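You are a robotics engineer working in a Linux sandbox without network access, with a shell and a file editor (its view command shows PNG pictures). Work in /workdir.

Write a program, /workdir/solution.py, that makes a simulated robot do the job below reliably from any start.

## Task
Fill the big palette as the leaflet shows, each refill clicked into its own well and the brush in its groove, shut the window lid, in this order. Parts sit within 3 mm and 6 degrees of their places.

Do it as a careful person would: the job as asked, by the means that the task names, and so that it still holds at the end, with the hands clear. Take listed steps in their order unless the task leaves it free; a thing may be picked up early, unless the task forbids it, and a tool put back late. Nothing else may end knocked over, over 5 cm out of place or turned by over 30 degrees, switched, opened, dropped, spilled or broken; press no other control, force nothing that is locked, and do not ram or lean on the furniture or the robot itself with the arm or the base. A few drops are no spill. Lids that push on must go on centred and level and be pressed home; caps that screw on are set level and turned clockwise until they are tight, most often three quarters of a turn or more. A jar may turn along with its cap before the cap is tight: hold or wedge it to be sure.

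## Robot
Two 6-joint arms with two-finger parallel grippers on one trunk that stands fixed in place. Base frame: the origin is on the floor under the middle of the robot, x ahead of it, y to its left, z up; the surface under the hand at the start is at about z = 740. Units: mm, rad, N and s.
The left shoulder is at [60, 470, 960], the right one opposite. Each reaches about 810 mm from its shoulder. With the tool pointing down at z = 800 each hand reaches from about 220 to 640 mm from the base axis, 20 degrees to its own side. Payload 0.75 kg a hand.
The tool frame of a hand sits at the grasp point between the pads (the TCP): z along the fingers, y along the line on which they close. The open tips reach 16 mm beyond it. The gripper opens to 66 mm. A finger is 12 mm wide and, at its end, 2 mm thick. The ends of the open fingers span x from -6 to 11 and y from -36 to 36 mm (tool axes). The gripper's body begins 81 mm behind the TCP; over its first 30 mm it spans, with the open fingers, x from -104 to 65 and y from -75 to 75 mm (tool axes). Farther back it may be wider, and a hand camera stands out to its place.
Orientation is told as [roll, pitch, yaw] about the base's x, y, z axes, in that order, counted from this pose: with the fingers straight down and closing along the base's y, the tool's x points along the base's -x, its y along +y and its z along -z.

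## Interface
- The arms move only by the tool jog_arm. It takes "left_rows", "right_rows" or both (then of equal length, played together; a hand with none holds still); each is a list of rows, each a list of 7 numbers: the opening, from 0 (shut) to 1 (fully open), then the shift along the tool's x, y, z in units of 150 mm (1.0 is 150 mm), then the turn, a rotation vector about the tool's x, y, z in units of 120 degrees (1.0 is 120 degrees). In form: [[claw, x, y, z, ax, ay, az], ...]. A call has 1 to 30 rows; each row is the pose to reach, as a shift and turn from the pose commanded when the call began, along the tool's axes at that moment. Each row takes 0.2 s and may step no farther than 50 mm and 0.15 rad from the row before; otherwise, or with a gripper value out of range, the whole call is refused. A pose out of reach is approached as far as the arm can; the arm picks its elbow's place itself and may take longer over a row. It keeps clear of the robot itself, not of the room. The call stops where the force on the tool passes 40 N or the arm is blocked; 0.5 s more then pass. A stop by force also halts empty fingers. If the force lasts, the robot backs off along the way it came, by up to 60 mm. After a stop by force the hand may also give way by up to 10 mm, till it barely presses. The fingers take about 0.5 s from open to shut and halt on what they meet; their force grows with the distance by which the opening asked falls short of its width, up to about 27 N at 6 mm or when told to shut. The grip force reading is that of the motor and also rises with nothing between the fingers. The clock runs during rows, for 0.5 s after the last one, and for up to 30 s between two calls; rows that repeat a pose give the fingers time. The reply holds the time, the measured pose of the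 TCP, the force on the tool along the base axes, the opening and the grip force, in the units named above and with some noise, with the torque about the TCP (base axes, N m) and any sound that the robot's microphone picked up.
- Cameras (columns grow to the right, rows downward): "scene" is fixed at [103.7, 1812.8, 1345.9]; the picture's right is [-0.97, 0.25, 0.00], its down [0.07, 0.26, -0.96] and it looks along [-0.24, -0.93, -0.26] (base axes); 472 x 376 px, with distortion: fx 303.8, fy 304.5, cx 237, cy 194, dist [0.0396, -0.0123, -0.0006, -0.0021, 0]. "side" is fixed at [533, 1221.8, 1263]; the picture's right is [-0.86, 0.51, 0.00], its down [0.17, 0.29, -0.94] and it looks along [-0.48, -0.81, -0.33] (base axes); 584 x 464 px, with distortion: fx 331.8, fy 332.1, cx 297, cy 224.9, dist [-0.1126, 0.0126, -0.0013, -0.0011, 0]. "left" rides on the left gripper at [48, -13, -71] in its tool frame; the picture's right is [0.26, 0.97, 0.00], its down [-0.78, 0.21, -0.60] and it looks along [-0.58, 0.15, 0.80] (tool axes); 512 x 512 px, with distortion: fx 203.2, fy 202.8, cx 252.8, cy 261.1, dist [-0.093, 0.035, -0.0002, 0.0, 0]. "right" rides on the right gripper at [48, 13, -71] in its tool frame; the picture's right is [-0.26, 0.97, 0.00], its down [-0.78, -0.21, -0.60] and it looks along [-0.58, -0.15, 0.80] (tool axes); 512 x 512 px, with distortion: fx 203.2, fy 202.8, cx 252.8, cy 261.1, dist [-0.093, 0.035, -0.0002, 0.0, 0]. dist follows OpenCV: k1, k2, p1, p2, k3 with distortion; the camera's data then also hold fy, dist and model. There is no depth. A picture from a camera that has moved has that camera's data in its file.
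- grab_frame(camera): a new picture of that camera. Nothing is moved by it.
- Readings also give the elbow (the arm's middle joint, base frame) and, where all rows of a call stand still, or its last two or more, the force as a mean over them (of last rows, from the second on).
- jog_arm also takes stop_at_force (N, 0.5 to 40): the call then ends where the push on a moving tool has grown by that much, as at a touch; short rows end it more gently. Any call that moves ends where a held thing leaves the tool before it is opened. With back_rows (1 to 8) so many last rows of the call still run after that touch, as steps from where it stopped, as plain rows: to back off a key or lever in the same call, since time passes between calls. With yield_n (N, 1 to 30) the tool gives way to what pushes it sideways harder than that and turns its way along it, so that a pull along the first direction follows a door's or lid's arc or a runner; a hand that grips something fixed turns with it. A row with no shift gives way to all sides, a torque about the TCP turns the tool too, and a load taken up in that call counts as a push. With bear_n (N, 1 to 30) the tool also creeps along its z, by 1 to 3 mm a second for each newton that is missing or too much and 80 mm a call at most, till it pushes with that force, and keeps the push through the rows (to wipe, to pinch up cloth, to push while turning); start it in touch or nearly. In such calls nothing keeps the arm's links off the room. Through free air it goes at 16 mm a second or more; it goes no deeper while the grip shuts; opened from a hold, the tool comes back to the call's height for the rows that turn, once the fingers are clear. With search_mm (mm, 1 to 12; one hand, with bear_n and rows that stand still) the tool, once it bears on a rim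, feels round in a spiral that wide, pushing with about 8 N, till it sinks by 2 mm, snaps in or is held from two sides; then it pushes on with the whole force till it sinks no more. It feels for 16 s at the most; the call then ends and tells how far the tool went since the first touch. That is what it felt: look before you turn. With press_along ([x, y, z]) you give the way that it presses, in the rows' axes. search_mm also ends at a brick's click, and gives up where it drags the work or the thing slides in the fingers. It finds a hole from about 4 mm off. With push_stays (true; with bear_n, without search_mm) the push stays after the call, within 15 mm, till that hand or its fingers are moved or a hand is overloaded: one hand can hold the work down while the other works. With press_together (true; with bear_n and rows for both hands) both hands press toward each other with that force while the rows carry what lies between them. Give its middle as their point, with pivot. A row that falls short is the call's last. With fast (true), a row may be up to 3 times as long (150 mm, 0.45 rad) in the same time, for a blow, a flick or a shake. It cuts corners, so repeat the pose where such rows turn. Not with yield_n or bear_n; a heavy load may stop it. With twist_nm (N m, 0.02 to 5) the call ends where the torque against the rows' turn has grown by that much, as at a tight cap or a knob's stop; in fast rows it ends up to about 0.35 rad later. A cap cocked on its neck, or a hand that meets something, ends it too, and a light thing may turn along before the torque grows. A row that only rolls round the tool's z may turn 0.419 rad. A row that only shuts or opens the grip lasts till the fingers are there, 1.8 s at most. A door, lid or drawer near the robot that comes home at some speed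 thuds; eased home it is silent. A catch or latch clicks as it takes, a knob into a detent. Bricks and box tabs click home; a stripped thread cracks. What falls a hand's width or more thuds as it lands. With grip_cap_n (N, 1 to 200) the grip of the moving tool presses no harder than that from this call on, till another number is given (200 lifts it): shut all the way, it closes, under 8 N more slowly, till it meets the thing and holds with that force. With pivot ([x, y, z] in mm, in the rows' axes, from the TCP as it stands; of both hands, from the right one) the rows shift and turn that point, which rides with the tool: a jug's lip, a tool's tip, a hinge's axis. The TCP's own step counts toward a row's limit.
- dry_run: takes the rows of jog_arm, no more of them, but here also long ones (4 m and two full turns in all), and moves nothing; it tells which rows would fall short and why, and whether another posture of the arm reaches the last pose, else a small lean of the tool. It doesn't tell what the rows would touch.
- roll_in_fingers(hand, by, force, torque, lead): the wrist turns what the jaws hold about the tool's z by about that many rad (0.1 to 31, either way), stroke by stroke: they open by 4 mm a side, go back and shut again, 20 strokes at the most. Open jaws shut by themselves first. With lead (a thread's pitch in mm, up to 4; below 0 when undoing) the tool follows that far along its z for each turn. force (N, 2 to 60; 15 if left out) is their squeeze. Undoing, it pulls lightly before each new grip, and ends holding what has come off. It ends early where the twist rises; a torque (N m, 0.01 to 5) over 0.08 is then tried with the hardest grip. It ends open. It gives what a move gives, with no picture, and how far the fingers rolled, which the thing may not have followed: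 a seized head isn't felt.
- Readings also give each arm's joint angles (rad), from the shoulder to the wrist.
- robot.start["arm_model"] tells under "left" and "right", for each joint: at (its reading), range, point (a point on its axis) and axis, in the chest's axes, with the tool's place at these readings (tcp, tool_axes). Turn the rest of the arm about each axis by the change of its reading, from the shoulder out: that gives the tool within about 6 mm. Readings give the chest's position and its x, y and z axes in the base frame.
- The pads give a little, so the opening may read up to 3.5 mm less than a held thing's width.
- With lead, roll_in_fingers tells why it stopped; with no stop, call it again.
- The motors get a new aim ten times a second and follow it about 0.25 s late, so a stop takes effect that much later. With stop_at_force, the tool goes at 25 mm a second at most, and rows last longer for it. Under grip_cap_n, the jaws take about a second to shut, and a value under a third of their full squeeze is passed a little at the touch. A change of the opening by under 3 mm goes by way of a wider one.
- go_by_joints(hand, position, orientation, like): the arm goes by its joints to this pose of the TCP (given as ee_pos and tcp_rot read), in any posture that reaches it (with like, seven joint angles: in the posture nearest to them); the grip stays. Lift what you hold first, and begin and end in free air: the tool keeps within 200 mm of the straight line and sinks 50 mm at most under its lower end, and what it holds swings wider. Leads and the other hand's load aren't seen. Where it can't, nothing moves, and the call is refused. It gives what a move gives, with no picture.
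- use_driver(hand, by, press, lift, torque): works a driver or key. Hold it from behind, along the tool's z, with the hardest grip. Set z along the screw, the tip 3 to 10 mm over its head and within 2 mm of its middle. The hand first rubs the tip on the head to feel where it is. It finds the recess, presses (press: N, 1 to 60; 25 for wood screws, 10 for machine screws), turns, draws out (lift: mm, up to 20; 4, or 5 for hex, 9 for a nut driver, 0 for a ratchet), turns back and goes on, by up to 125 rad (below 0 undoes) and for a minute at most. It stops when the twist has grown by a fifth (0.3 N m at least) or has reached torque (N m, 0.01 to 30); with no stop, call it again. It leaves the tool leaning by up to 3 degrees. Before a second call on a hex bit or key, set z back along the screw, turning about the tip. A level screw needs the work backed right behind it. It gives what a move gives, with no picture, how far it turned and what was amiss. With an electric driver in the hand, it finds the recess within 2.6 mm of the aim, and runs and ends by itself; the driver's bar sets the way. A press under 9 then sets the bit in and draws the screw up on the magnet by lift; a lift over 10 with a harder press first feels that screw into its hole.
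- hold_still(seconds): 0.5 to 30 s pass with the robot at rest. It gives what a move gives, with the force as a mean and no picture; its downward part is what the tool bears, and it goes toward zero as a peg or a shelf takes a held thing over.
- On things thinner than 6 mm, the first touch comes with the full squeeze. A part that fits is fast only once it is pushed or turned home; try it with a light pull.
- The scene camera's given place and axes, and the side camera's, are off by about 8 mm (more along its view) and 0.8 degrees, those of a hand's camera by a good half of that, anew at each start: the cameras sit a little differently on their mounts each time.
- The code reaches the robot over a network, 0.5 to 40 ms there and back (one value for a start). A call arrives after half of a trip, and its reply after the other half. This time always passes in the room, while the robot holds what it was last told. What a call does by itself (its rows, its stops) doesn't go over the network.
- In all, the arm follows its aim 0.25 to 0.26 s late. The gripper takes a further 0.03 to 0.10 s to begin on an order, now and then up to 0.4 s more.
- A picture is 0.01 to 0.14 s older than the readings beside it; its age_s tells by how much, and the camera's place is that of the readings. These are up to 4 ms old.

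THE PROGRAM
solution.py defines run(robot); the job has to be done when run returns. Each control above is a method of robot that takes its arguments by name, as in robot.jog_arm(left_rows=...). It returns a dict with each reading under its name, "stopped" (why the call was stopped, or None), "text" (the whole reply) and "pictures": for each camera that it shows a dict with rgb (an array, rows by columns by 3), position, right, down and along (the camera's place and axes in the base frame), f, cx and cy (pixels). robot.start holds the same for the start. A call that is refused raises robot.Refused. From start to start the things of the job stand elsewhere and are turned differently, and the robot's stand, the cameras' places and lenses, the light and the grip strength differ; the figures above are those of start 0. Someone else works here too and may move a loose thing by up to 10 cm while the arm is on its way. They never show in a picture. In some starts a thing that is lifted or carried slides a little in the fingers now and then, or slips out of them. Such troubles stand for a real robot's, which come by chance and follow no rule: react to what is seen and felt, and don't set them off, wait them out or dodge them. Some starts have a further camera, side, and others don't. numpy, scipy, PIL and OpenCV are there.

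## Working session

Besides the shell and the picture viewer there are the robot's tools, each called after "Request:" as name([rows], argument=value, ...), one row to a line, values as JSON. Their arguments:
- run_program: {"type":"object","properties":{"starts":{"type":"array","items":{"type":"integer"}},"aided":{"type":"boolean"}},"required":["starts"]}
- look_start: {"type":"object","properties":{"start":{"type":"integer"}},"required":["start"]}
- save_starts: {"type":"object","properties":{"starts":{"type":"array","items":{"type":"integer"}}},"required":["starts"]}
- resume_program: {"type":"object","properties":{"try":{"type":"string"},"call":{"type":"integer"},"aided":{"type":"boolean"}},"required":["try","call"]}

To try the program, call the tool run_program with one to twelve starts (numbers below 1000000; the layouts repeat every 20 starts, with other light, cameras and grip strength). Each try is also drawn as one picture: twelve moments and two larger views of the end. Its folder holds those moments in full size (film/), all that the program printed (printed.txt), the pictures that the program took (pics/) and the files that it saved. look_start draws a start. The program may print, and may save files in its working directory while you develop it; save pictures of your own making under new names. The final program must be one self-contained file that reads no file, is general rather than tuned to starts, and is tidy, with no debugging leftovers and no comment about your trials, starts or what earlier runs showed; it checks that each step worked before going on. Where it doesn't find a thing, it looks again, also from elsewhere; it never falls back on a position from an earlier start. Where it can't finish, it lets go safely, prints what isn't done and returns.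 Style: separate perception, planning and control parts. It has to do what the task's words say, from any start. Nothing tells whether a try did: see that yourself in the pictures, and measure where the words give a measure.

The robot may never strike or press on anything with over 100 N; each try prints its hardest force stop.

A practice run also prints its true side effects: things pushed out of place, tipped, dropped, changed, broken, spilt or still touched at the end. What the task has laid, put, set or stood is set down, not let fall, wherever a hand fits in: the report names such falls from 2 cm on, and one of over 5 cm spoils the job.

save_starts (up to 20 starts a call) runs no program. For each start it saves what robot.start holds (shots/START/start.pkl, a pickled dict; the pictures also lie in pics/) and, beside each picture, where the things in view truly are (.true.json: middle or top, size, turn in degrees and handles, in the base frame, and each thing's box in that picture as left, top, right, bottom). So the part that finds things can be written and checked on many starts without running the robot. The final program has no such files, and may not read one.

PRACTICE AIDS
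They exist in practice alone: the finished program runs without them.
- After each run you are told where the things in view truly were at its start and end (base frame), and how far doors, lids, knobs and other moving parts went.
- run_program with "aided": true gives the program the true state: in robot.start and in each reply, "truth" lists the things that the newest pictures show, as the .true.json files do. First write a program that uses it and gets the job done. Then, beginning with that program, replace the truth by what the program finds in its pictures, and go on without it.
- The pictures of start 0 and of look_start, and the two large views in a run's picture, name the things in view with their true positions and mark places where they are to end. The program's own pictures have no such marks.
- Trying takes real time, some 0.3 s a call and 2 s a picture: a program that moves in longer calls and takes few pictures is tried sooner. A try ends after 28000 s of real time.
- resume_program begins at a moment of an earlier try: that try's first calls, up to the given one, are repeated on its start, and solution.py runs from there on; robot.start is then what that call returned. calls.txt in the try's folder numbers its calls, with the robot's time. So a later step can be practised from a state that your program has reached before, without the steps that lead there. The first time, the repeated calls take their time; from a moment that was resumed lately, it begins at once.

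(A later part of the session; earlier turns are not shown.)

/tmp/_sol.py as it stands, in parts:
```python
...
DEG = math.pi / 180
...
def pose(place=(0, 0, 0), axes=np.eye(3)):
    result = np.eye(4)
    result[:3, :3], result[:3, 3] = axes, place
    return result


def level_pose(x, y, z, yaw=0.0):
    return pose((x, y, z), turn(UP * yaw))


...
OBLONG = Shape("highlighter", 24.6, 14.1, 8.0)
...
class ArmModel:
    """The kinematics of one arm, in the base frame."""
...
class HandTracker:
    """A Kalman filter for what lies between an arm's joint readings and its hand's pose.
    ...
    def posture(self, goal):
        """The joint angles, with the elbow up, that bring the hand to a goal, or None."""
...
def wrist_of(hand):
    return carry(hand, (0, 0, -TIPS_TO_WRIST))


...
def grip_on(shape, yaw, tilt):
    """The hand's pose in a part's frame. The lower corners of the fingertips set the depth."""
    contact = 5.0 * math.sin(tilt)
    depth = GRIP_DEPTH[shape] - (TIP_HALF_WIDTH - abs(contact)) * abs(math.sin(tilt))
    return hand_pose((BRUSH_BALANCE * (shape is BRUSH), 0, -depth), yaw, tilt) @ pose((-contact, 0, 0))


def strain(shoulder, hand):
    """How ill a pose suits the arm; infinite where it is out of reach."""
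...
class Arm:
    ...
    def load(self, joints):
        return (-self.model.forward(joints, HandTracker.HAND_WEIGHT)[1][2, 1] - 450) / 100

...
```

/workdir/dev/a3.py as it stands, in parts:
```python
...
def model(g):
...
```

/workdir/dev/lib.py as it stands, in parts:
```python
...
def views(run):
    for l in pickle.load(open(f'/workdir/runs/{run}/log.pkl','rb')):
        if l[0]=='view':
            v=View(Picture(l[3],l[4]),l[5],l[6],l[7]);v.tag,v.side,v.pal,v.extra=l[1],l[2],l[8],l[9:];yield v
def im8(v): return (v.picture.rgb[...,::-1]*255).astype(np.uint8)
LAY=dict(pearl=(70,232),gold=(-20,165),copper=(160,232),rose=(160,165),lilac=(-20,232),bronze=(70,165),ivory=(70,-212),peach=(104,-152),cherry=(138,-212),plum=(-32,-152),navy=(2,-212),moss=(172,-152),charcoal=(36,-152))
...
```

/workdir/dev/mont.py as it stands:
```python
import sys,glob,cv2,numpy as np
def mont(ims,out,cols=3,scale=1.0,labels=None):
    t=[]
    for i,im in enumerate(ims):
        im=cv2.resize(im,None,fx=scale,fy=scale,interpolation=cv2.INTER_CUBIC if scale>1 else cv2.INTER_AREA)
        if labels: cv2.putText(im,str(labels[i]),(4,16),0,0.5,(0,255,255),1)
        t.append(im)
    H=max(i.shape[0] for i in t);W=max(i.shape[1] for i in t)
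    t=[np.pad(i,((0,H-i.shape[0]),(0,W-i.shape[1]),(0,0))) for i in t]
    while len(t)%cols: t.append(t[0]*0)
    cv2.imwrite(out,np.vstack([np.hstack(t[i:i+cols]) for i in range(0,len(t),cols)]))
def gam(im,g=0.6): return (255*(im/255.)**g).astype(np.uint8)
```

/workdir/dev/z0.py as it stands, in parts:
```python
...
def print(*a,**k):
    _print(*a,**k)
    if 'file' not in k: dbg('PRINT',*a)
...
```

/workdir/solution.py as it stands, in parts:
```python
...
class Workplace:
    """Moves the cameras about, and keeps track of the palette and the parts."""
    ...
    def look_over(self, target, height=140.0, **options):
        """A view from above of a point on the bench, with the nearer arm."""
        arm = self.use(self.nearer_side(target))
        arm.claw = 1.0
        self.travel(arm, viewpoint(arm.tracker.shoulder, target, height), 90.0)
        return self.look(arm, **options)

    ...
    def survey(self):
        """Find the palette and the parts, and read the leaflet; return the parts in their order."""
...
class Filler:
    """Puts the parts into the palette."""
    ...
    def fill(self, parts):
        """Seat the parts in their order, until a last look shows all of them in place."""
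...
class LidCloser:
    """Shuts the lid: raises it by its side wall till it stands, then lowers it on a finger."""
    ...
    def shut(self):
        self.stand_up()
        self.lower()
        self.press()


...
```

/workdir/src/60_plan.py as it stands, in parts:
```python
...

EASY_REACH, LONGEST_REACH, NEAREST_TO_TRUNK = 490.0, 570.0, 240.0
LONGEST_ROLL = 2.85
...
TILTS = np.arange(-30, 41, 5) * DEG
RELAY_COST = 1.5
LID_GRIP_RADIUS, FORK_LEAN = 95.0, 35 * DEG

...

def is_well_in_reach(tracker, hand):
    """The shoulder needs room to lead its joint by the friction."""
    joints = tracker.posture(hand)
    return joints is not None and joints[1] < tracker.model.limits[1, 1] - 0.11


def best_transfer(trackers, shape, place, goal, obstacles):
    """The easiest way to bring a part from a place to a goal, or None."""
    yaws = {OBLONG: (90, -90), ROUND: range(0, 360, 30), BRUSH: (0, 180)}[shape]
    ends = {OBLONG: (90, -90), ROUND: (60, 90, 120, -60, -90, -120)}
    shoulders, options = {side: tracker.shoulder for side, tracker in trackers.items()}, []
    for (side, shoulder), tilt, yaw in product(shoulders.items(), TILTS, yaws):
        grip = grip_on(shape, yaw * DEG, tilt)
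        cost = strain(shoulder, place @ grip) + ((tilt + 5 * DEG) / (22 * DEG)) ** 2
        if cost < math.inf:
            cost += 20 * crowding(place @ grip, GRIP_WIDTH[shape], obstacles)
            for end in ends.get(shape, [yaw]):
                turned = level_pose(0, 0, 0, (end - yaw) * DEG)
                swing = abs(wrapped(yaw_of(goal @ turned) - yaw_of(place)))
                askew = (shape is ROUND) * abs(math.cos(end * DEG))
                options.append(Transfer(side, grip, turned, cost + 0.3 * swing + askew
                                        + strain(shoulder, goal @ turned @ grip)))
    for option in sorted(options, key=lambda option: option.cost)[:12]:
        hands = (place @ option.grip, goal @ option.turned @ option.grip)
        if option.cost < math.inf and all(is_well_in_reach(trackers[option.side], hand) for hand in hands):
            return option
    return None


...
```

View /workdir/runs/019_start0/film.png

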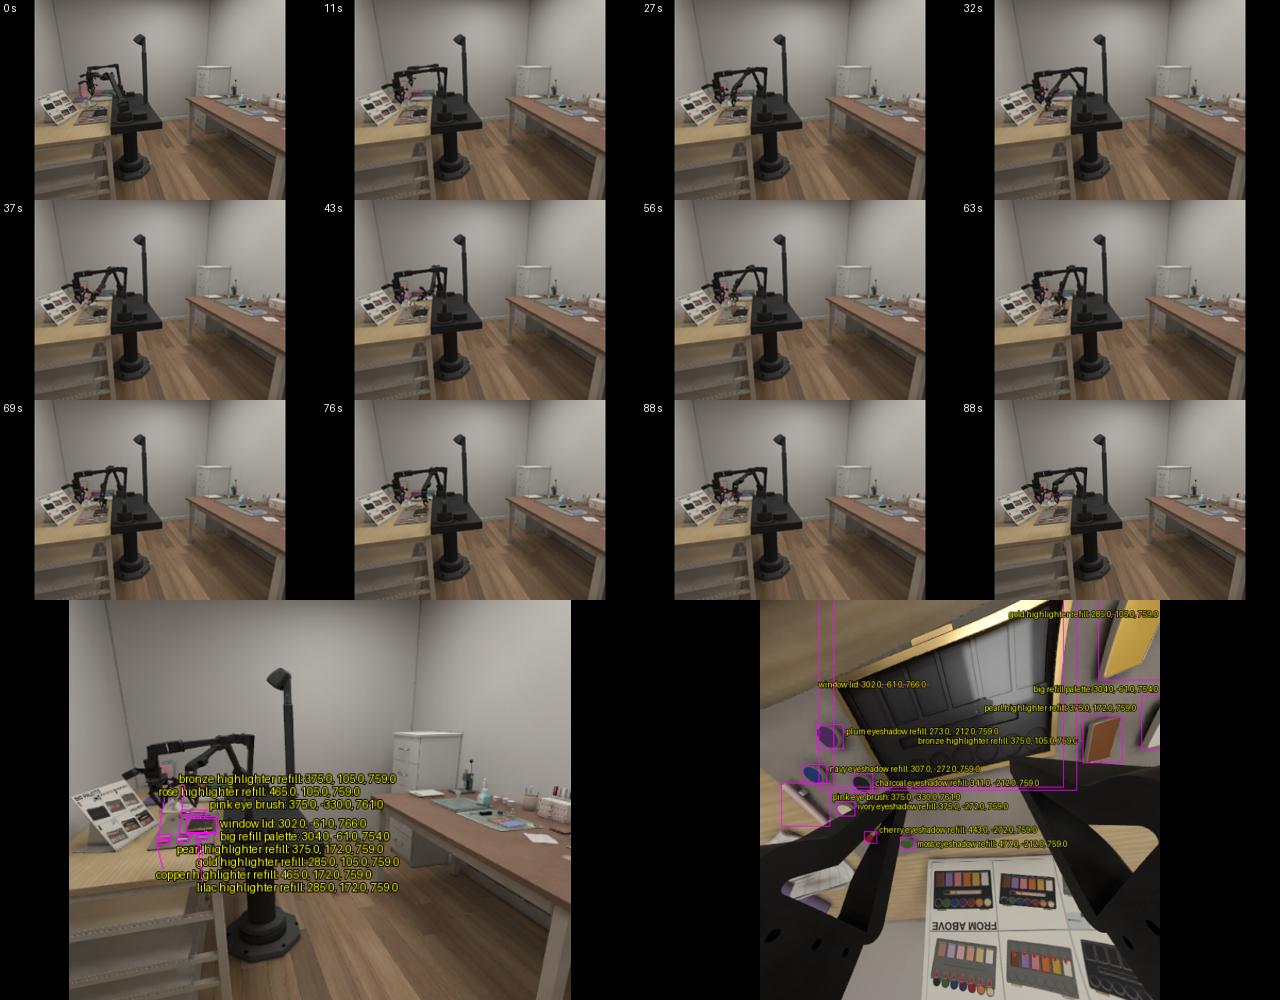

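```bash
cd /workdir && cat > dev/c6b.py <<'E'
from lib import *
st=pickle.load(open('/workdir/shots/0/start.pkl','rb'))
TR={s:HandTracker(ArmModel(st,s)) for s in('left','right')}
pal=pose((405,-110,0))
for k in ('rose','copper'):
  place=pal@level_pose(*LAY[k],7,0)
  for side in TR:
    for tilt in (20,30,35,40,45,50):
      for yaw in (90,-90):
        h=place@grip_on(OBLONG,yaw*DEG,tilt*DEG);sh=TR[side].shoulder
        q=TR[side].posture(h);r=np.linalg.norm(wrist_of(h)-sh)
        if r<600: print(k,side,tilt,yaw,round(r),None if q is None else q.round(2),strain(sh,h))
print(TR['left'].model.limits)
E
cd dev && python c6b.py; python c6.py
```

```text
rose left 30 -90 592 None inf
rose left 35 -90 584 [ 0.53  1.15  0.71  0.61  1.03 -1.3 ] inf
rose left 40 -90 578 [ 0.51  1.13  0.79  0.74  0.98 -1.42] inf
rose left 45 -90 572 [ 0.49  1.12  0.86  0.88  0.95 -1.54] inf
rose left 50 -90 567 [ 0.47  1.12  0.9   1.01  0.94 -1.67] 2.953262713263158
copper left 20 -90 575 [ 0.51  1.06  0.81  0.34  1.12 -1.19] inf
copper left 30 -90 560 [ 0.45  1.01  0.96  0.56  1.   -1.39] 2.529799925962874
copper left 35 -90 554 [ 0.43  1.    1.02  0.69  0.96 -1.5 ] 2.183095104479825
copper left 40 -90 548 [ 0.4   1.    1.06  0.82  0.95 -1.62] 1.9147012328326456
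copper left 45 -90 544 [ 0.38  1.01  1.1   0.94  0.95 -1.74] 1.7153851891086596
copper left 50 -90 541 [ 0.36  1.02  1.12  1.07  0.96 -1.85] 1.576922952664723
[[-3.05  3.05]
 [-1.82  1.22]
 [ 0.03  3.11]
 [-3.05  3.05]
 [-1.83  2.2 ]
 [-3.05  3.05]]
(305, -60) 2.8 pea l t0 r434/490 c1.0 | gol l t5 r413/505 c1.2 | cop l t10 r482/520 c1.8 | ros l t-25 r489/503 c2.5 | lil l t-30 r295/519 c3.1 | bro r t-30 r564/301 c4.5 | ivo r t-20 r339/518 c1.8
     [[0.7, 0.7, 1.7, -0.5, 0.6, 1.1], [0.9, 0.4, 2.0, -1.2, 0.6, 1.8], [1.2, 0.4, 2.2, -1.6, 0.9, 2.4], [0.5, 0.3, 2.0, 0.9, 0.7, 1.3], [0.6, 0.3, 2.2, 1.1, 0.6, 0.7], [0.7, 0.4, 2.3, 1.5, 0.5, -0.4]]
(305, -110) 2.0 pea l t10 r443/502 c1.5 | gol l t15 r424/517 c2.1 | cop l t-25 r480/517 c2.8 | ros l t-30 r509/533 c4.0 | lil r t-30 r535/290 c3.5 | bro r t-30 r524/267 c2.6 | ivo r t-15 r328/492 c1.1
     [[0.6, 0.6, 1.8, -0.5, 0.5, 1.1], [0.8, 0.3, 2.1, -1.3, 0.5, 1.9], [1.1, 0.3, 2.4, -1.7, 0.9, 2.6], [0.4, 0.3, 2.1, 0.9, 0.7, 1.2], [0.5, 0.2, 2.3, 1.1, 0.6, 0.6], [0.6, 0.3, 2.4, 1.5, 0.5, -0.6]]
(355, -60) 2.9 pea l t-10 r449/482 c1.2 | gol l t-15 r414/496 c1.4 | cop l t-20 r508/510 c2.1 | ros l t-30 r523/511 c3.2 | lil l t-30 r335/541 c3.6 | bro l t-10 r491/428 c1.0 RELAY | bro r t-30 r543/338 c3.6 | ivo r t-25 r380/534 c2.6
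     [[0.7, 0.8, 1.5, -0.4, 0.6, 0.9], [0.8, 0.5, 1.8, -1.1, 0.6, 1.7], [1.0, 0.4, 2.1, -1.6, 0.8, 2.4], [0.4, 0.4, 1.8, 0.8, 0.8, 1.4], [0.5, 0.4, 2.0, 1.0, 0.6, 0.8], [0.6, 0.5, 2.1, 1.3, 0.5, -0.2]]
(355, -160) 1.3 pea l t-25 r477/522 c2.6 | gol r t-15 r502/401 c1.3 | cop l t-25 r549/465 c3.3 RELAY | cop r t-15 r502/376 c1.3 | ros r t40 r567/304 c7.5 | lil r t-25 r529/308 c2.5 | bro r t-25 r530/291 c2.3 | ivo r t-10 r370/499 c1.0
     [[0.5, 0.6, 1.7, -0.4, 0.5, 0.8], [0.6, 0.3, 2.1, -1.4, 0.4, 1.8], [0.8, 0.3, 2.4, -2.0, 0.8, 2.6], [0.2, 0.4, 2.0, 0.8, 0.9, 1.2], [0.3, 0.3, 2.2, 1.0, 0.7, 0.6], [0.3, 0.4, 2.3, 1.2, 0.6, -0.5]]
(305, -160) 1.3 pea l t-20 r453/515 c2.3 | gol r t5 r509/402 c1.3 | cop l t-30 r499/548 c4.5 | ros r t-30 r547/280 c3.5 | lil r t-20 r520/279 c2.2 | bro r t-20 r511/257 c1.4 | ivo r t-5 r325/481 c0.9
     [[0.5, 0.5, 1.9, -0.5, 0.4, 1.0], [0.7, 0.3, 2.2, -1.5, 0.4, 2.0], [1.0, 0.2, 2.5, -1.9, 0.8, 2.7], [0.2, 0.2, 2.2, 0.9, 0.8, 1.1], [0.3, 0.2, 2.4, 1.1, 0.7, 0.5], [0.4, 0.3, 2.5, 1.4, 0.6, -0.7]]
(405, -110) 1.6 pea l t-20 r498/522 c2.0 | gol l t-30 r448/523 c2.8 | cop l t-30 r560/551 c6.0 | rose NONE | lil l t-10 r450/499 c1.0 RELAY | lil r t-30 r530/369 c2.9 | bro l t-25 r527/459 c2.4 RELAY | bro r t-30 r530/351 c2.9 | ivo r t-25 r419/532 c2.5
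     [[0.5, 0.8, 1.4, -0.3, 0.6, 0.7], [0.6, 0.5, 1.8, -1.1, 0.5, 1.5], [0.8, 0.4, 2.2, -1.8, 0.7, 2.4], [0.3, 0.5, 1.7, 0.8, 0.9, 1.3], [0.4, 0.4, 1.9, 0.9, 0.8, 0.7], [0.4, 0.5, 2.1, 1.1, 0.6, -0.2]]
```

```bash
cd /workdir && python - <<'E'
import re
s=open('src/60_plan.py').read()
s=s.replace("490.0, 570.0, 240.0","490.0, 585.0, 240.0")
s=s.replace('''def is_well_in_reach(tracker, hand):
    """The shoulder needs room to lead its joint by the friction."""
    joints = tracker.posture(hand)
    return joints is not None and joints[1] < tracker.model.limits[1, 1] - 0.11
''','''def is_in_reach(tracker, hand, room):
    """Tells if an arm reaches a pose and its shoulder can still go down by this angle."""
    joints = tracker.posture(hand)
    return joints is not None and joints[1] < tracker.model.limits[1, 1] - room
''')
s=s.replace('''    for option in sorted(options, key=lambda option: option.cost)[:12]:
        hands = (place @ option.grip, goal @ option.turned @ option.grip)
        if option.cost < math.inf and all(is_well_in_reach(trackers[option.side], hand) for hand in hands):
            return option
''','''    for option in sorted(options, key=lambda option: option.cost)[:20]:
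        tracker = trackers[option.side]
        if (option.cost < math.inf and is_in_reach(tracker, place @ option.grip, ROOM_TO_SINK)
                and is_in_reach(tracker, goal @ option.turned @ option.grip, ROOM_TO_PRESS)):
            return option
''')
s=s.replace("RELAY_COST = 1.5\n","ROOM_TO_SINK, ROOM_TO_PRESS = 0.07, 0.11\nRELAY_COST = 1.5\n")
open('src/60_plan.py','w').write(s)
E
cat > dev/z1.py <<'E'
@harness
def run(robot):
    work=Workplace(robot)
    Filler(work).fill(work.survey())
    LidCloser(work).shut()
    work.look_over(work.palette[:3,3],110)
E
cd dev; python c6.py | grep -v '^ '; cd ..; cat src/*.py dev/z0.py dev/z1.py > solution.py
cd dev; cat mont.py; python - <<'E'
from lib import *
V=list(views('019_start0'))
ims=[im8(V[i]) for i in (4,5,6,7,8)]
V=list(views('019_start17'));ims.append(im8(V[-3]))
cv2.imwrite('../v/a.png',np.vstack([np.hstack(ims[:3]),np.hstack(ims[3:])]))
E
```

```text
(305, -60) 1.6 pea l t0 r434/490 c1.0 | gol l t5 r413/505 c1.2 | cop l t10 r482/520 c1.8 | ros l t-25 r489/503 c2.5 | lil l t-30 r295/519 c3.1 | bro r t-30 r564/301 c4.5 | ivo r t-20 r339/518 c1.8
(305, -110) 1.5 pea l t10 r443/502 c1.5 | gol l t15 r424/517 c2.1 | cop l t-25 r480/517 c2.8 | ros l t-30 r509/533 c4.0 | lil r t-30 r535/290 c3.5 | bro r t-30 r524/267 c2.6 | ivo r t-15 r328/492 c1.1
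(355, -60) 1.7 pea l t-10 r449/482 c1.2 | gol l t-15 r414/496 c1.4 | cop l t-20 r508/510 c2.1 | ros l t-30 r523/511 c3.2 | lil l t-30 r335/541 c3.6 | bro l t-30 r447/572 c5.5 | ivo r t-25 r380/534 c2.6
(355, -160) 0.9 pea l t-25 r477/522 c2.6 | gol r t-15 r502/401 c1.3 | cop l t-25 r549/465 c3.3 RELAY | cop r t-15 r502/376 c1.3 | ros r t35 r576/310 c7.2 | lil r t-25 r529/308 c2.5 | bro r t-25 r530/291 c2.3 | ivo r t-10 r370/499 c1.0
(305, -160) 1.2 pea l t-20 r453/515 c2.3 | gol r t5 r509/402 c1.3 | cop l t-30 r499/548 c4.5 | ros r t-30 r547/280 c3.5 | lil r t-20 r520/279 c2.2 | bro r t-20 r511/257 c1.4 | ivo r t-5 r325/481 c0.9
(405, -110) 2.1 pea l t-20 r498/522 c2.0 | gol l t-30 r448/523 c2.8 | cop l t-30 r560/551 c6.0 | ros l t40 r577/555 c10.1 | lil l t-10 r450/499 c1.0 RELAY | lil r t-30 r530/369 c2.9 | bro l t-25 r527/459 c2.4 RELAY | bro r t-30 r530/351 c2.9 | ivo r t-25 r419/532 c2.5
import sys,glob,cv2,numpy as np
def mont(ims,out,cols=3,scale=1.0,labels=None):
    t=[]
    for i,im in enumerate(ims):
        im=cv2.resize(im,None,fx=scale,fy=scale,interpolation=cv2.INTER_CUBIC if scale>1 else cv2.INTER_AREA)
        if labels: cv2.putText(im,str(labels[i]),(4,16),0,0.5,(0,255,255),1)
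        t.append(im)
    H=max(i.shape[0] for i in t);W=max(i.shape[1] for i in t)
    t=[np.pad(i,((0,H-i.shape[0]),(0,W-i.shape[1]),(0,0))) for i in t]
    while len(t)%cols: t.append(t[0]*0)
    cv2.imwrite(out,np.vstack([np.hstack(t[i:i+cols]) for i in range(0,len(t),cols)]))
def gam(im,g=0.6): return (255*(im/255.)**g).astype(np.uint8)
```

View /workdir/v/a.png

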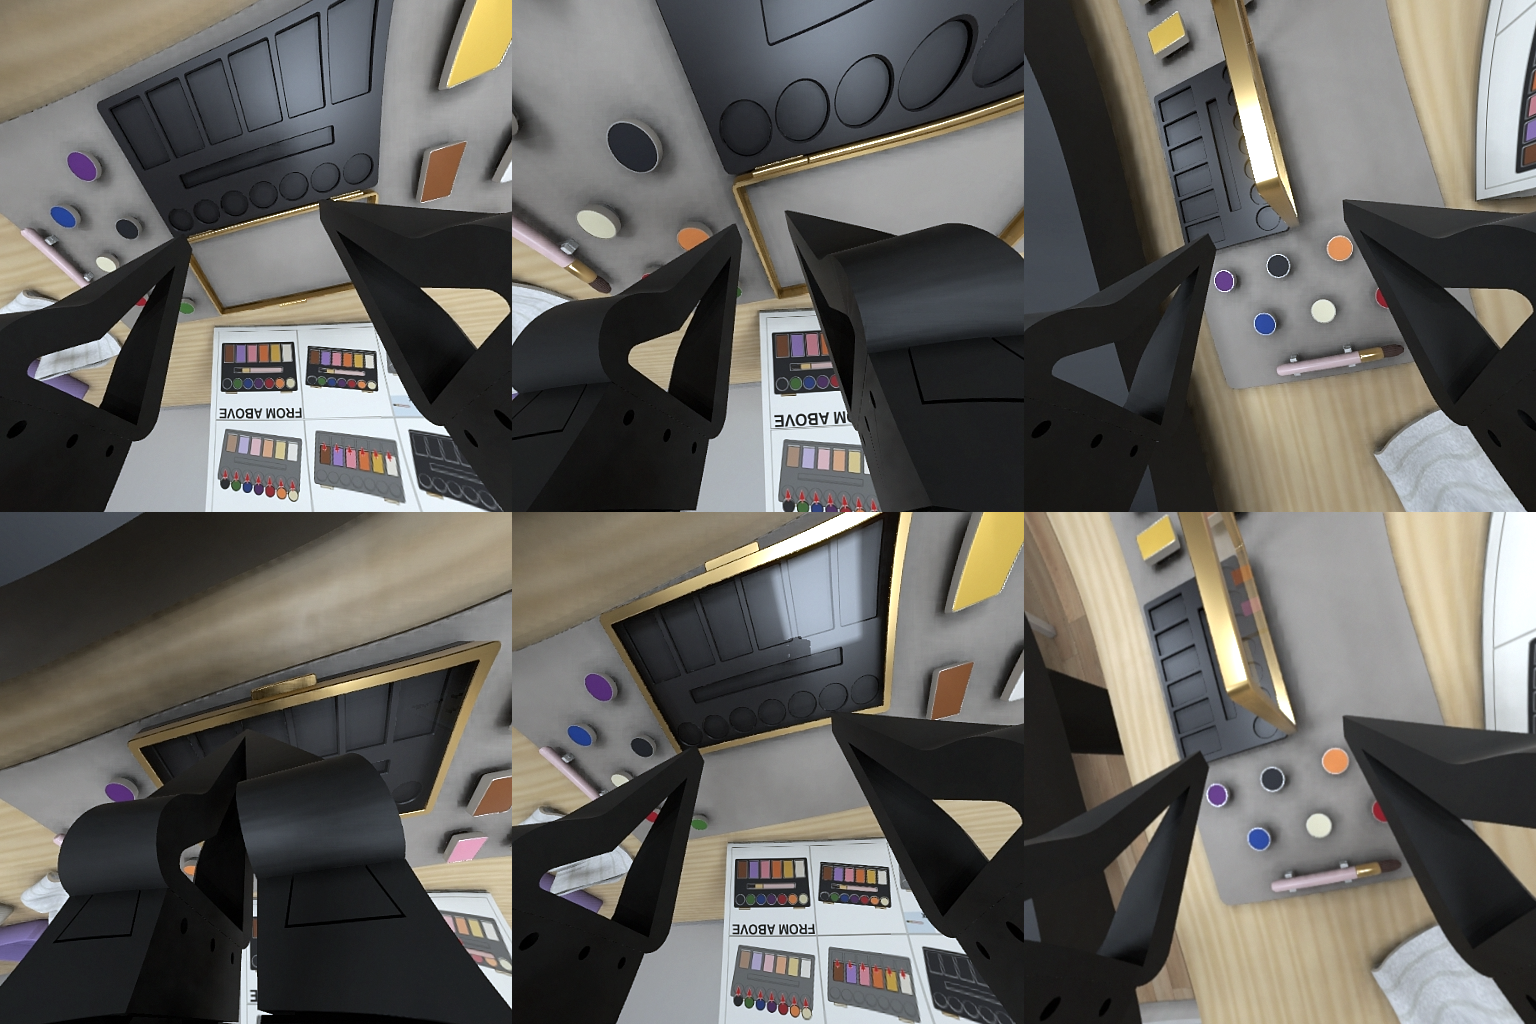

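Request:
run_program(starts=[0,7,17], aided=true)

```text
start 0: the program ran to its end; ended at 792 s after 572 calls; force stops 0; side effects: none; picture: runs/020_start0/film.png
truly, at the start (base frame, mm): pink eye brush middle [375.0, -330.0, 761.0], turned 0.0 degrees; pearl highlighter refill middle [375.0, 172.0, 759.0], turned -90.0 degrees; gold highlighter refill middle [285.0, 105.0, 759.0], turned -90.0 degrees; copper highlighter refill middle [465.0, 172.0, 759.0], turned -90.0 degrees; rose highlighter refill middle [465.0, 105.0, 759.0], turned -90.0 degrees; lilac highlighter refill middle [285.0, 172.0, 759.0], turned -90.0 degrees; bronze highlighter refill middle [375.0, 105.0, 759.0], turned -90.0 degrees; ivory eyeshadow refill middle [375.0, -272.0, 759.0], turned 90.0 degrees; peach eyeshadow refill middle [409.0, -212.0, 759.0], turned 90.0 degrees; cherry eyeshadow refill middle [443.0, -272.0, 759.0], turned 90.0 degrees; plum eyeshadow refill middle [273.0, -212.0, 759.0], turned 90.0 degrees; navy eyeshadow refill middle [307.0, -272.0, 759.0], turned 90.0 degrees; moss eyeshadow refill middle [477.0, -212.0, 759.0], turned 90.0 degrees; charcoal eyeshadow refill middle [341.0, -212.0, 759.0], turned 90.0 degrees; window lid middle [445.0, -60.0, 750.0], turned to 180.0 degrees (shut 0.0, open 180.0); big refill palette middle [307.0, -60.0, 754.0], turned -90.0 degrees
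truly, at the end (base frame, mm): pink eye brush middle [368.0, -330.0, 761.0], turned 0.0 degrees; pearl highlighter refill middle [267.0, 27.0, 758.0], turned -91.0 degrees; gold highlighter refill middle [267.0, -7.0, 758.0], turned -91.0 degrees; copper highlighter refill middle [267.0, -42.0, 758.0], turned -91.0 degrees; rose highlighter refill middle [266.0, -77.0, 758.0], turned -91.0 degrees; lilac highlighter refill middle [266.0, -112.0, 758.0], turned -91.0 degrees; bronze highlighter refill middle [266.0, -147.0, 758.0], turned -91.0 degrees; ivory eyeshadow refill middle [350.0, 31.0, 758.0], turned 109.0 degrees; peach eyeshadow refill middle [350.0, 1.0, 758.0], turned 82.0 degrees; plum eyeshadow refill middle [349.0, -60.0, 758.0], turned 76.0 degrees; navy eyeshadow refill middle [349.0, -91.0, 758.0], turned 77.0 degrees; moss eyeshadow refill middle [348.0, -122.0, 758.0], turned 77.0 degrees; charcoal eyeshadow refill middle [348.0, -152.0, 758.0], turned 77.0 degrees; window lid middle [443.0, -61.0, 750.0], turned to 180.0 degrees (shut 0.0, open 180.0); white wash cloth middle [505.0, -492.0, 759.0]; beige work board middle [375.0, -60.0, 750.0], turned -90.0 degrees
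truly, parts that move: window lid turns from 0 (shut) to 180 (open) degrees: 180 at the start, 180 to 180 on the way, 180 at the end
Looking again: the highlighter does not lie in its place.
Looking again: the brush is not where it should be.
Looking again: the brush is not where it should be.
Looking again: the brush is not where it should be.
Looking again: the brush is not where it should be.
Looking again: the brush is not where it should be.
Looking again: the brush is not where it should be.
Looking again: the brush is not where it should be.
robot))
         ~~~~^^^^^^^^^^^^
  File "solution.py", line 1788, in run
    Filler(work).fill(work.survey())
    ~~~~~~~~~~~~~~~~~^^^^^^^^^^^^^^^
  File "solution.py", line 1615, in fill
    self.seat(part)
    ~~~~~~~~~^^^^^^
  File "solution.py", line 1608, in seat
    raise Trouble(f"one {part.shape.name} would not go into its place")
<run_path>.Trouble: one brush would not go into its place

calls 572 sim 792.1 real 826 cpu 74 {'grab_frame': 92, 'jog_arm': 660} []

start 7: the program ran to its end; ended at 861 s after 601 calls; force stops 0; side effects: none; picture: runs/020_start7/film.png
truly, at the start (base frame, mm): pink eye brush middle [425.0, -430.0, 761.0], turned 0.0 degrees; pearl highlighter refill middle [425.0, 72.0, 759.0], turned -90.0 degrees; gold highlighter refill middle [335.0, 5.0, 759.0], turned -90.0 degrees; copper highlighter refill middle [515.0, 72.0, 759.0], turned -90.0 degrees; rose highlighter refill middle [515.0, 5.0, 759.0], turned -90.0 degrees; lilac highlighter refill middle [335.0, 72.0, 759.0], turned -90.0 degrees; bronze highlighter refill middle [425.0, 5.0, 759.0], turned -90.0 degrees; ivory eyeshadow refill middle [425.0, -372.0, 759.0], turned 90.0 degrees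; peach eyeshadow refill middle [459.0, -312.0, 759.0], turned 90.0 degrees; cherry eyeshadow refill middle [493.0, -372.0, 759.0], turned 90.0 degrees; plum eyeshadow refill middle [323.0, -312.0, 759.0], turned 90.0 degrees; navy eyeshadow refill middle [357.0, -372.0, 759.0], turned 90.0 degrees; moss eyeshadow refill middle [527.0, -312.0, 759.0], turned 90.0 degrees; charcoal eyeshadow refill middle [391.0, -312.0, 759.0], turned 90.0 degrees; window lid middle [495.0, -160.0, 750.0], turned to 180.0 degrees (shut 0.0, open 180.0); big refill palette middle [357.0, -160.0, 754.0], turned -90.0 degrees
truly, at the end (base frame, mm): pink eye brush middle [422.0, -430.0, 761.0], turned 0.0 degrees; pearl highlighter refill middle [317.0, -74.0, 758.0], turned -90.0 degrees; gold highlighter refill middle [317.0, -109.0, 758.0], turned -90.0 degrees; copper highlighter refill middle [317.0, -143.0, 758.0], turned -90.0 degrees; rose highlighter refill middle [317.0, -178.0, 758.0], turned -89.0 degrees; lilac highlighter refill middle [317.0, -213.0, 758.0], turned -90.0 degrees; bronze highlighter refill middle [317.0, -248.0, 758.0], turned -90.0 degrees; ivory eyeshadow refill middle [399.0, -69.0, 758.0], turned 80.0 degrees; peach eyeshadow refill middle [399.0, -99.0, 758.0], turned 79.0 degrees; cherry eyeshadow refill middle [400.0, -130.0, 758.0], turned 78.0 degrees; plum eyeshadow refill middle [400.0, -161.0, 758.0], turned 101.0 degrees; navy eyeshadow refill middle [400.0, -191.0, 758.0], turned 78.0 degrees; moss eyeshadow refill middle [400.0, -222.0, 758.0], turned 107.0 degrees; charcoal eyeshadow refill middle [400.0, -252.0, 758.0], turned 78.0 degrees; window lid middle [493.0, -160.0, 750.0], turned to 180.0 degrees (shut 0.0, open 180.0); white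 wash cloth middle [555.0, -592.0, 759.0]
truly, parts that move: window lid turns from 0 (shut) to 180 (open) degrees: 180 at the start, 180 to 180 on the way, 180 at the end
Looking again: the highlighter did not click.
Looking again: the brush is not where it should be.
Looking again: the brush is not where it should be.
Looking again: the brush is not where it should be.
Looking again: the brush is not where it should be.
Looking again: the brush is not where it should be.
Looking again: the brush is not where it should be.
Looking again: the brush is not where it should be.
robot))
         ~~~~^^^^^^^^^^^^
  File "solution.py", line 1788, in run
    Filler(work).fill(work.survey())
    ~~~~~~~~~~~~~~~~~^^^^^^^^^^^^^^^
  File "solution.py", line 1615, in fill
    self.seat(part)
    ~~~~~~~~~^^^^^^
  File "solution.py", line 1608, in seat
    raise Trouble(f"one {part.shape.name} would not go into its place")
<run_path>.Trouble: one brush would not go into its place

calls 601 sim 860.8 real 892 cpu 69 {'grab_frame': 103, 'jog_arm': 720} []

start 17: the program ran to its end; ended at 281 s after 156 calls; force stops 0; side effects: none; picture: runs/020_start17/film.png
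truly, at the start (base frame, mm): pink eye brush middle [475.0, -380.0, 761.0], turned 0.0 degrees; pearl highlighter refill middle [475.0, 122.0, 759.0], turned -90.0 degrees; gold highlighter refill middle [385.0, 55.0, 759.0], turned -90.0 degrees; copper highlighter refill middle [565.0, 122.0, 759.0], turned -90.0 degrees; rose highlighter refill middle [565.0, 55.0, 759.0], turned -90.0 degrees; lilac highlighter refill middle [385.0, 122.0, 759.0], turned -90.0 degrees; bronze highlighter refill middle [475.0, 55.0, 759.0], turned -90.0 degrees; ivory eyeshadow refill middle [475.0, -322.0, 759.0], turned 90.0 degrees; peach eyeshadow refill middle [509.0, -262.0, 759.0], turned 90.0 degrees; cherry eyeshadow refill middle [543.0, -322.0, 759.0], turned 90.0 degrees; plum eyeshadow refill middle [373.0, -262.0, 759.0], turned 90.0 degrees; navy eyeshadow refill middle [407.0, -322.0, 759.0], turned 90.0 degrees; moss eyeshadow refill middle [577.0, -262.0, 759.0], turned 90.0 degrees; charcoal eyeshadow refill middle [441.0, -262.0, 759.0], turned 90.0 degrees; window lid middle [545.0, -110.0, 750.0], turned to 180.0 degrees (shut 0.0, open 180.0); big refill palette middle [407.0, -110.0, 754.0], turned -90.0 degrees
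truly, at the end (base frame, mm): pink eye brush middle [475.0, -380.0, 761.0], turned 0.0 degrees; pearl highlighter refill middle [368.0, -22.0, 758.0], turned -90.0 degrees; gold highlighter refill middle [368.0, -57.0, 758.0], turned -90.0 degrees; copper highlighter refill middle [368.0, -92.0, 758.0], turned -90.0 degrees; rose highlighter refill middle [565.0, 55.0, 759.0], turned -90.0 degrees; lilac highlighter refill middle [385.0, 122.0, 759.0], turned -90.0 degrees; bronze highlighter refill middle [475.0, 55.0, 759.0], turned -90.0 degrees; ivory eyeshadow refill middle [475.0, -322.0, 759.0], turned 90.0 degrees; peach eyeshadow refill middle [509.0, -262.0, 759.0], turned 90.0 degrees; cherry eyeshadow refill middle [543.0, -322.0, 759.0], turned 90.0 degrees; plum eyeshadow refill middle [373.0, -262.0, 759.0], turned 90.0 degrees; navy eyeshadow refill middle [407.0, -322.0, 759.0], turned 90.0 degrees; moss eyeshadow refill middle [577.0, -262.0, 759.0], turned 90.0 degrees; charcoal eyeshadow refill middle [441.0, -262.0, 759.0], turned 90.0 degrees; window lid middle [544.0, -109.0, 750.0], turned to 180.0 degrees (shut 0.0, open 180.0); beige work board middle [475.0, -110.0, 750.0], turned -90.0 degrees
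truly, parts that move: window lid turns from 0 (shut) to 180 (open) degrees: 180 at the start, 180 to 180 on the way, 180 at the end
Looking again: the highlighter lies out of reach.
Looking again: the highlighter lies out of reach.
Looking again: the highlighter lies out of reach.
Looking again: the highlighter lies out of reach.
Looking again: the highlighter lies out of reach.
Looking again: the highlighter lies out of reach.
Looking again: the highlighter lies out of reach.
)
         ~~~~^^^^^^^^^^^^
  File "solution.py", line 1788, in run
    Filler(work).fill(work.survey())
    ~~~~~~~~~~~~~~~~~^^^^^^^^^^^^^^^
  File "solution.py", line 1615, in fill
    self.seat(part)
    ~~~~~~~~~^^^^^^
  File "solution.py", line 1608, in seat
    raise Trouble(f"one {part.shape.name} would not go into its place")
<run_path>.Trouble: one highlighter would not go into its place

calls 156 sim 281.2 real 284 cpu 48 {'grab_frame': 36, 'jog_arm': 200} []
```

```bash
cd /workdir && grep -n -A45 'PLAN brush' runs/020_start0/dbg.txt | head -60 | cut -c1-210; echo; grep -B22 -A25 -m1 'PRINT' runs/020_start0/dbg.txt | cut -c1-210
```

```text
271:412 546 PLAN brush right tilt -5 yaw 1 cost 1.5 
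272-414 551  look#50 take r [  62.7 -267.9   26. ] 0 0 [0. 0. 0. 0. 0. 0.]
273-414 551   part 76 76 [ 0.4 -0.  -0.9  0.  -0.4  0.6] at [  75.  -269.9   10.1] T [  76.7 -268.7   11. ] 0.0 0
274-417 554   settle True [ 0.1  0.3  0.3  0.2  0.1 -0.2]
275-418 556   grip 0 10.9
276-422 562  look#51 bring r [11.5  8.2 13.8] 131 139 [ 0.2 -0.4 -0.2 -0.1  0.   0. ]
277-422 562   part 43 43 [ 0.  -0.4  0.1 -0.2 -0.  -0.2] at [11.4 -1.4 21.6] T [11.  -0.8 22. ] -91.0 0
278-426 569   settle True [-0.6  0.5 -0.3  0.1  0.1 -0.1]
279-428 571   push 2 [-0.1  0.4  1.2] F [0.5, 0.2, 0.3] T [  76.7 -268.7   12. ] 0.0 0
280-430 573   grip 18.0 17.6
281-431 574 PRINT Looking again: the brush is not where it should be.
282-433 578  look#52 look_over r [ 19.4   0.5 110.3] 520 568 [ 0.3  0.5  0.1 -0.  -0.1  0.1]
283-435 582  look#53 look_over r [  94.1 -269.5  111.6] 9 13 [-0.7 -0.2 -0.  -0.   0.   0. ]
284:435 582 PLAN brush right tilt -5 yaw 2 cost 1.5 
285-437 585  look#54 take r [  66.2 -267.7   28.6] 0 0 [0. 0. 0. 0. 0. 0.]
286-437 585   part 76 76 [ 0.2 -0.3 -0.9  0.  -0.4  0. ] at [  74.8 -269.6   10.1] T [  75.7 -268.8   11. ] 0.0 0
287-441 590   settle True [-0.3 -0.3 -0.1  0.   0.1  0. ]
288-442 592   grip 0 11.0
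289-446 598  look#55 bring r [11.5  4.8 11. ] 129 136 [-0.3 -0.6 -0.2 -0.1  0.  -0. ]
290-446 598   part 43 43 [-0.1 -0.6  0.1 -0.5  0.  -0.1] at [11.5 -4.7 18.8] T [11.1 -3.8 19. ] -91.0 1
291-450 605   settle True [ 0.7 -0.1  0.3 -0.4 -0.4 -0.1]
292-452 607   push 2 [-0.8  0.4 -0. ] F [-6.5, -3.1, 4.8] T [  74.7 -268.8   11. ] 0.0 1
293-454 609   grip 18.0 17.9
294-455 610 PRINT Looking again: the brush is not where it should be.
295-457 614  look#56 look_over r [ 20.   -2.1 109.2] 517 565 [ 0.   0.1  0.2  0.  -0.1  0. ]
296-459 618  look#57 look_over r [  93.9 -268.4  109.2] 9 13 [-0.9 -0.3 -0.1 -0.   0.1  0. ]
297:459 618 PLAN brush right tilt -5 yaw 1 cost 1.5 
298-461 621  look#58 take r [  66.7 -268.2   27.3] 0 0 [0. 0. 0. 0. 0. 0.]
299-461 621   part 76 76 [ 0.3 -0.1 -0.8  0.  -0.4  0.2] at [  74.5 -269.3   10.2] T [  74.7 -268.8   11. ] 0.0 0
300-463 623   settle True [ 0.7  0.5 -0.   0.1 -0.  -0.1]
301-464 625   grip 0 11.0
302-468 631  look#59 bring r [12.3  6.4 12.5] 132 139 [-0.1 -0.1 -0.3 -0.1  0.  -0.1]
303-468 631   part 42 43 [-0.  -0.5  0.2  0.1  0.  -0.1] at [12.3 -2.3 20.9] T [12.  -0.8 21. ] -90.0 0
304-472 638   settle True [-0.2  0.2 -0.1 -0.  -0.3 -0.1]
305-474 640   push 2 [-0.8 -0.1 -0.2] F [-5.3, -0.9, 3.9] T [  74.7 -268.8   11. ] 0.0 0
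306-476 642   grip 18.0 17.8
307-477 644 PRINT Looking again: the brush is not where it should be.
308-479 647  look#60 look_over r [ 16.   -0.4 107.9] 517 567 [ 0.4  0.1  0.3  0.  -0.   0. ]
309-481 652  look#61 look_over r [  98.  -269.   110.5] 6 10 [-1.1 -0.4 -0.1 -0.1  0.1  0. ]
310:481 652 PLAN brush right tilt -5 yaw 2 cost 1.5 
311-483 656  look#62 take r [  66.3 -267.6   26.8] 0 0 [0. 0. 0. 0. 0. 0.]
312-483 656   part 76 76 [-0.4 -0.4 -0.9 -0.  -0.3  0.1] at [  74.2 -269.6   10.1] T [  74.7 -268.8   11. ] 0.0 0
313-485 658   settle True [ 0.8  1.1 -0.1  0.  -0.1  0.3]
314-486 660   grip 0 10.9
315-490 666  look#63 bring r [11.3 10.  12.9] 128 138 [-0.3 -0.4 -0.4 -0.1  0.  -0.1]
316-490 666   part 42 42 [-0.1 -0.1  0.1 -0.3  0.   0.1] at [11.2 -0.4 22.4] T [11.   0.2 22. ] -91.0 0
317-493 672   settle True [-0.3  0.4 -1.2 -0.1  0.2  0.1]
318-495 674   push 2 [-0.1  0.1  0.8] F [-3.7, -1.7, 2.4] T [  74.7 -268.8   12. ] 0.0 0
319-497 676   grip 18.0 18.0
320-498 678 PRINT Looking again: the brush is not where it should be.
321-500 681  look#64 look_over r [ 18.5  -2.7 109.6] 520 565 [-0.3  0.3  0.3  0.  -0.   0.1]
322-502 686  look#65 look_over r [  92.5 -268.8  110. ] 10 14 [-0.8 -0.1 -0.  -0.   0.1  0. ]
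323:502 686 PLAN brush right tilt -5 yaw 2 cost 1.5 
324-504 690  look#66 take r [  63.7 -269.    26. ] 0 0 [0. 0. 0. 0. 0. 0.]
325-504 690   part 76 76 [-0.3 -0.1 -0.7  0.  -0.4  0. ] at [  73.  -269.8   10.3] T [  73.7 -268.8   11. ] 0.0 0
326-507 693   settle True [ 0.4 -0.2 -0.7  0.2  0.4  0. ]
327-508 695   grip 0 10.9
328-512 701  look#67 bring r [11.3  4.6 11.6] 134 137 [ 0.1 -0.   0.1 -0.   0.  -0. ]
329-512 701   part 43 43 [-0.1 -0.4  0.1 -0.6 -0.  -0. ] at [11.2 -3.5 19.7] T [11.1 -2.8 20. ] -91.0 1
330-517 709   settle True [-0.7  0.4  0.7  0.4  0.1 -0.1]

133 187   part 58 58 [ 0.2  0.3  1.   0.9  0.5 -0.1] at [-35.8 -17.1   6.5] T [-36. -17.   7.] -90.0 0
134 191   grip 0 0.0
135 192   settle True [ 0.1 -0.1 -0.1  0.   0.1  0.4]
137 194    heard snap push
137 194   push 7 [-0.1  0.9  0.9] F [-3.3, 5.2, 9.4] T [-37. -17.   6.] -90.0 0
139 196 PLAN lilac left tilt -29 yaw 92 cost 3.1 
141 202  look#19 take l [-18.  230.5  27.7] 40 54 [-1.2  1.2 -0.3  0.2  0.1  0.3]
141 202   part 58 58 [-0.8  0.4  1.8 -0.2 -0.4  0.4] at [-19.5 232.2   8.8] T [-19. 231.   7.] -90.0 0
143 204   settle True [-0.1 -0.1 -0.1 -0.4  0.2  0. ]
144 206   grip 0 48.0
148 213  look#20 bring l [-35.1 -53.7  14.6] 288 350 [-0.1 -0.2 -0.3 -0.   0.1 -0.2]
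148 213   part 41 42 [-0.  -0.   1.4  0.3 -0.3 -0.3] at [-35.1 -51.2  18.1] T [-36. -51.  18.] -91.0 3
148 213   held [-0.4  0.  -4.3] 48.0
154 219   settle True [ 0.2  0.5  0.3 -0.2  0.5 -0.1]
156 221   push 2 [ 2.3 -0.2  2.5] F [-1.8, 5.4, 5.5] T [-34. -52.   8.] -90.0 4
157 222   push 2 [2.  0.1 2.4] F [-2.2, 4.9, 4.7] T [-35. -52.   8.] -90.0 3
158 223   push 3 [ 2.  -0.   2.1] F [2.4, -3.1, 9.2] T [-35. -52.   8.] -90.0 3
159 224   push 4 [1.8 0.2 2.1] F [-1.4, 4.4, 7.9] T [-35. -52.   8.] -91.0 4
160 225   push 4 [1.8 0.2 2.1] F [-0.4, -1.1, 7.3] T [-35. -52.   8.] -91.0 4
162 227   grip 55.2 55.5
164 228  look#21 advance l [-30.5 -53.5  30.8] 344 405 [ 1.9 -0.1 -0.2 -0.   0.   0.3]
164 228   part 49 58 [4.2 0.1 0.7 0.  0.3 0.5] at [-31.8 -52.1   6.2] T [-32. -52.   7.] -89.0 4
164 228 PRINT Looking again: the highlighter does not lie in its place.
168 240  look#22 look_over r [ 21.    1.2 110.5] 486 575 [1.  1.1 0.3 0.  0.1 0.2]
168 240 PLAN lilac right tilt -6 yaw 92 cost 0.9 
170 246  look#23 take r [-29.9 -56.2  23.5] 397 459 [ 0.6  0.4  0.4 -0.4  0.2 -0. ]
170 246   part 58 58 [ 0.  -0.5  0.9  0.4 -1.2  1.7] at [-31.7 -52.3   7.9] T [-32. -52.   7.] -89.0 4
175 252   settle True [ 0.6 -0.5 -0.6 -0.1 -0.1 -0.3]
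176 253   grip 0 48.4
180 256  look#24 bring r [-34.3 -53.4  15.3] 338 387 [ 0.1  0.  -0.1 -0.  -0.  -0. ]
180 256   part 36 44 [ 0.1 -0.   0.6 -0.8 -0.7  0.9] at [-34.2 -52.4  19.9] T [-35. -52.  20.] -91.0 5
180 256   held [-0.6 -0.1 -4.7] 48.4
186 262   settle True [ 0.6  0.4 -0.2  0.   0.2 -0.1]
188 264   push 2 [ 0.3 -0.6  1.3] F [-3.5, -6.6, 4.6] T [-37. -52.   7.] -92.0 4
190 266   grip 55.2 55.4
192 268  look#25 advance r [-35.2 -53.   26.4] 377 409 [-0.1  0.   0.1  0.   0.   0. ]
192 268   part 58 58 [ 0.2 -0.1  0.8  0.9 -0.8 -0.1] at [-35.8 -52.2   6.3] T [-36. -52.   7.] -90.0 0
193 272   grip 0 0.0
194 273   settle True [-0.3  0.6  0.   0.  -0.2  0.1]
196 275    heard snap push
196 275   push 7 [-1.  0.  0.] F [0.7, 2.6, 11.0] T [-37. -52.   6.] -91.0 0
198 277 PLAN bronze left tilt -30 yaw 92 cost 4.4 
202 289  look#26 take l [ 70.3 159.6  30.9] 195 247 [-0.2 -1.8  0.4  0.  -0.  -0.1]
202 289   part 58 58 [-1.2  1.3 -0.2  0.1  0.1  0. ] at [ 71.6 165.1   6.8] T [ 73. 164.   7.] -90.0 0
209 297   settle True [ 0.7 -0.8  0.3  0.2 -0.2  0.4]
210 299   grip 0 48.0
214 304  look#27 bring l [-36.5 -89.7  16. ] 245 292 [ 0.1  0.3  0.   0.1 -0.   0. ]
214 304   part 44 44 [-0.2  0.7 -2.5 -0.5 -0.   0.8] at [-36.7 -85.7  14.4] T [-37. -85.  15.] -89.0 1
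```

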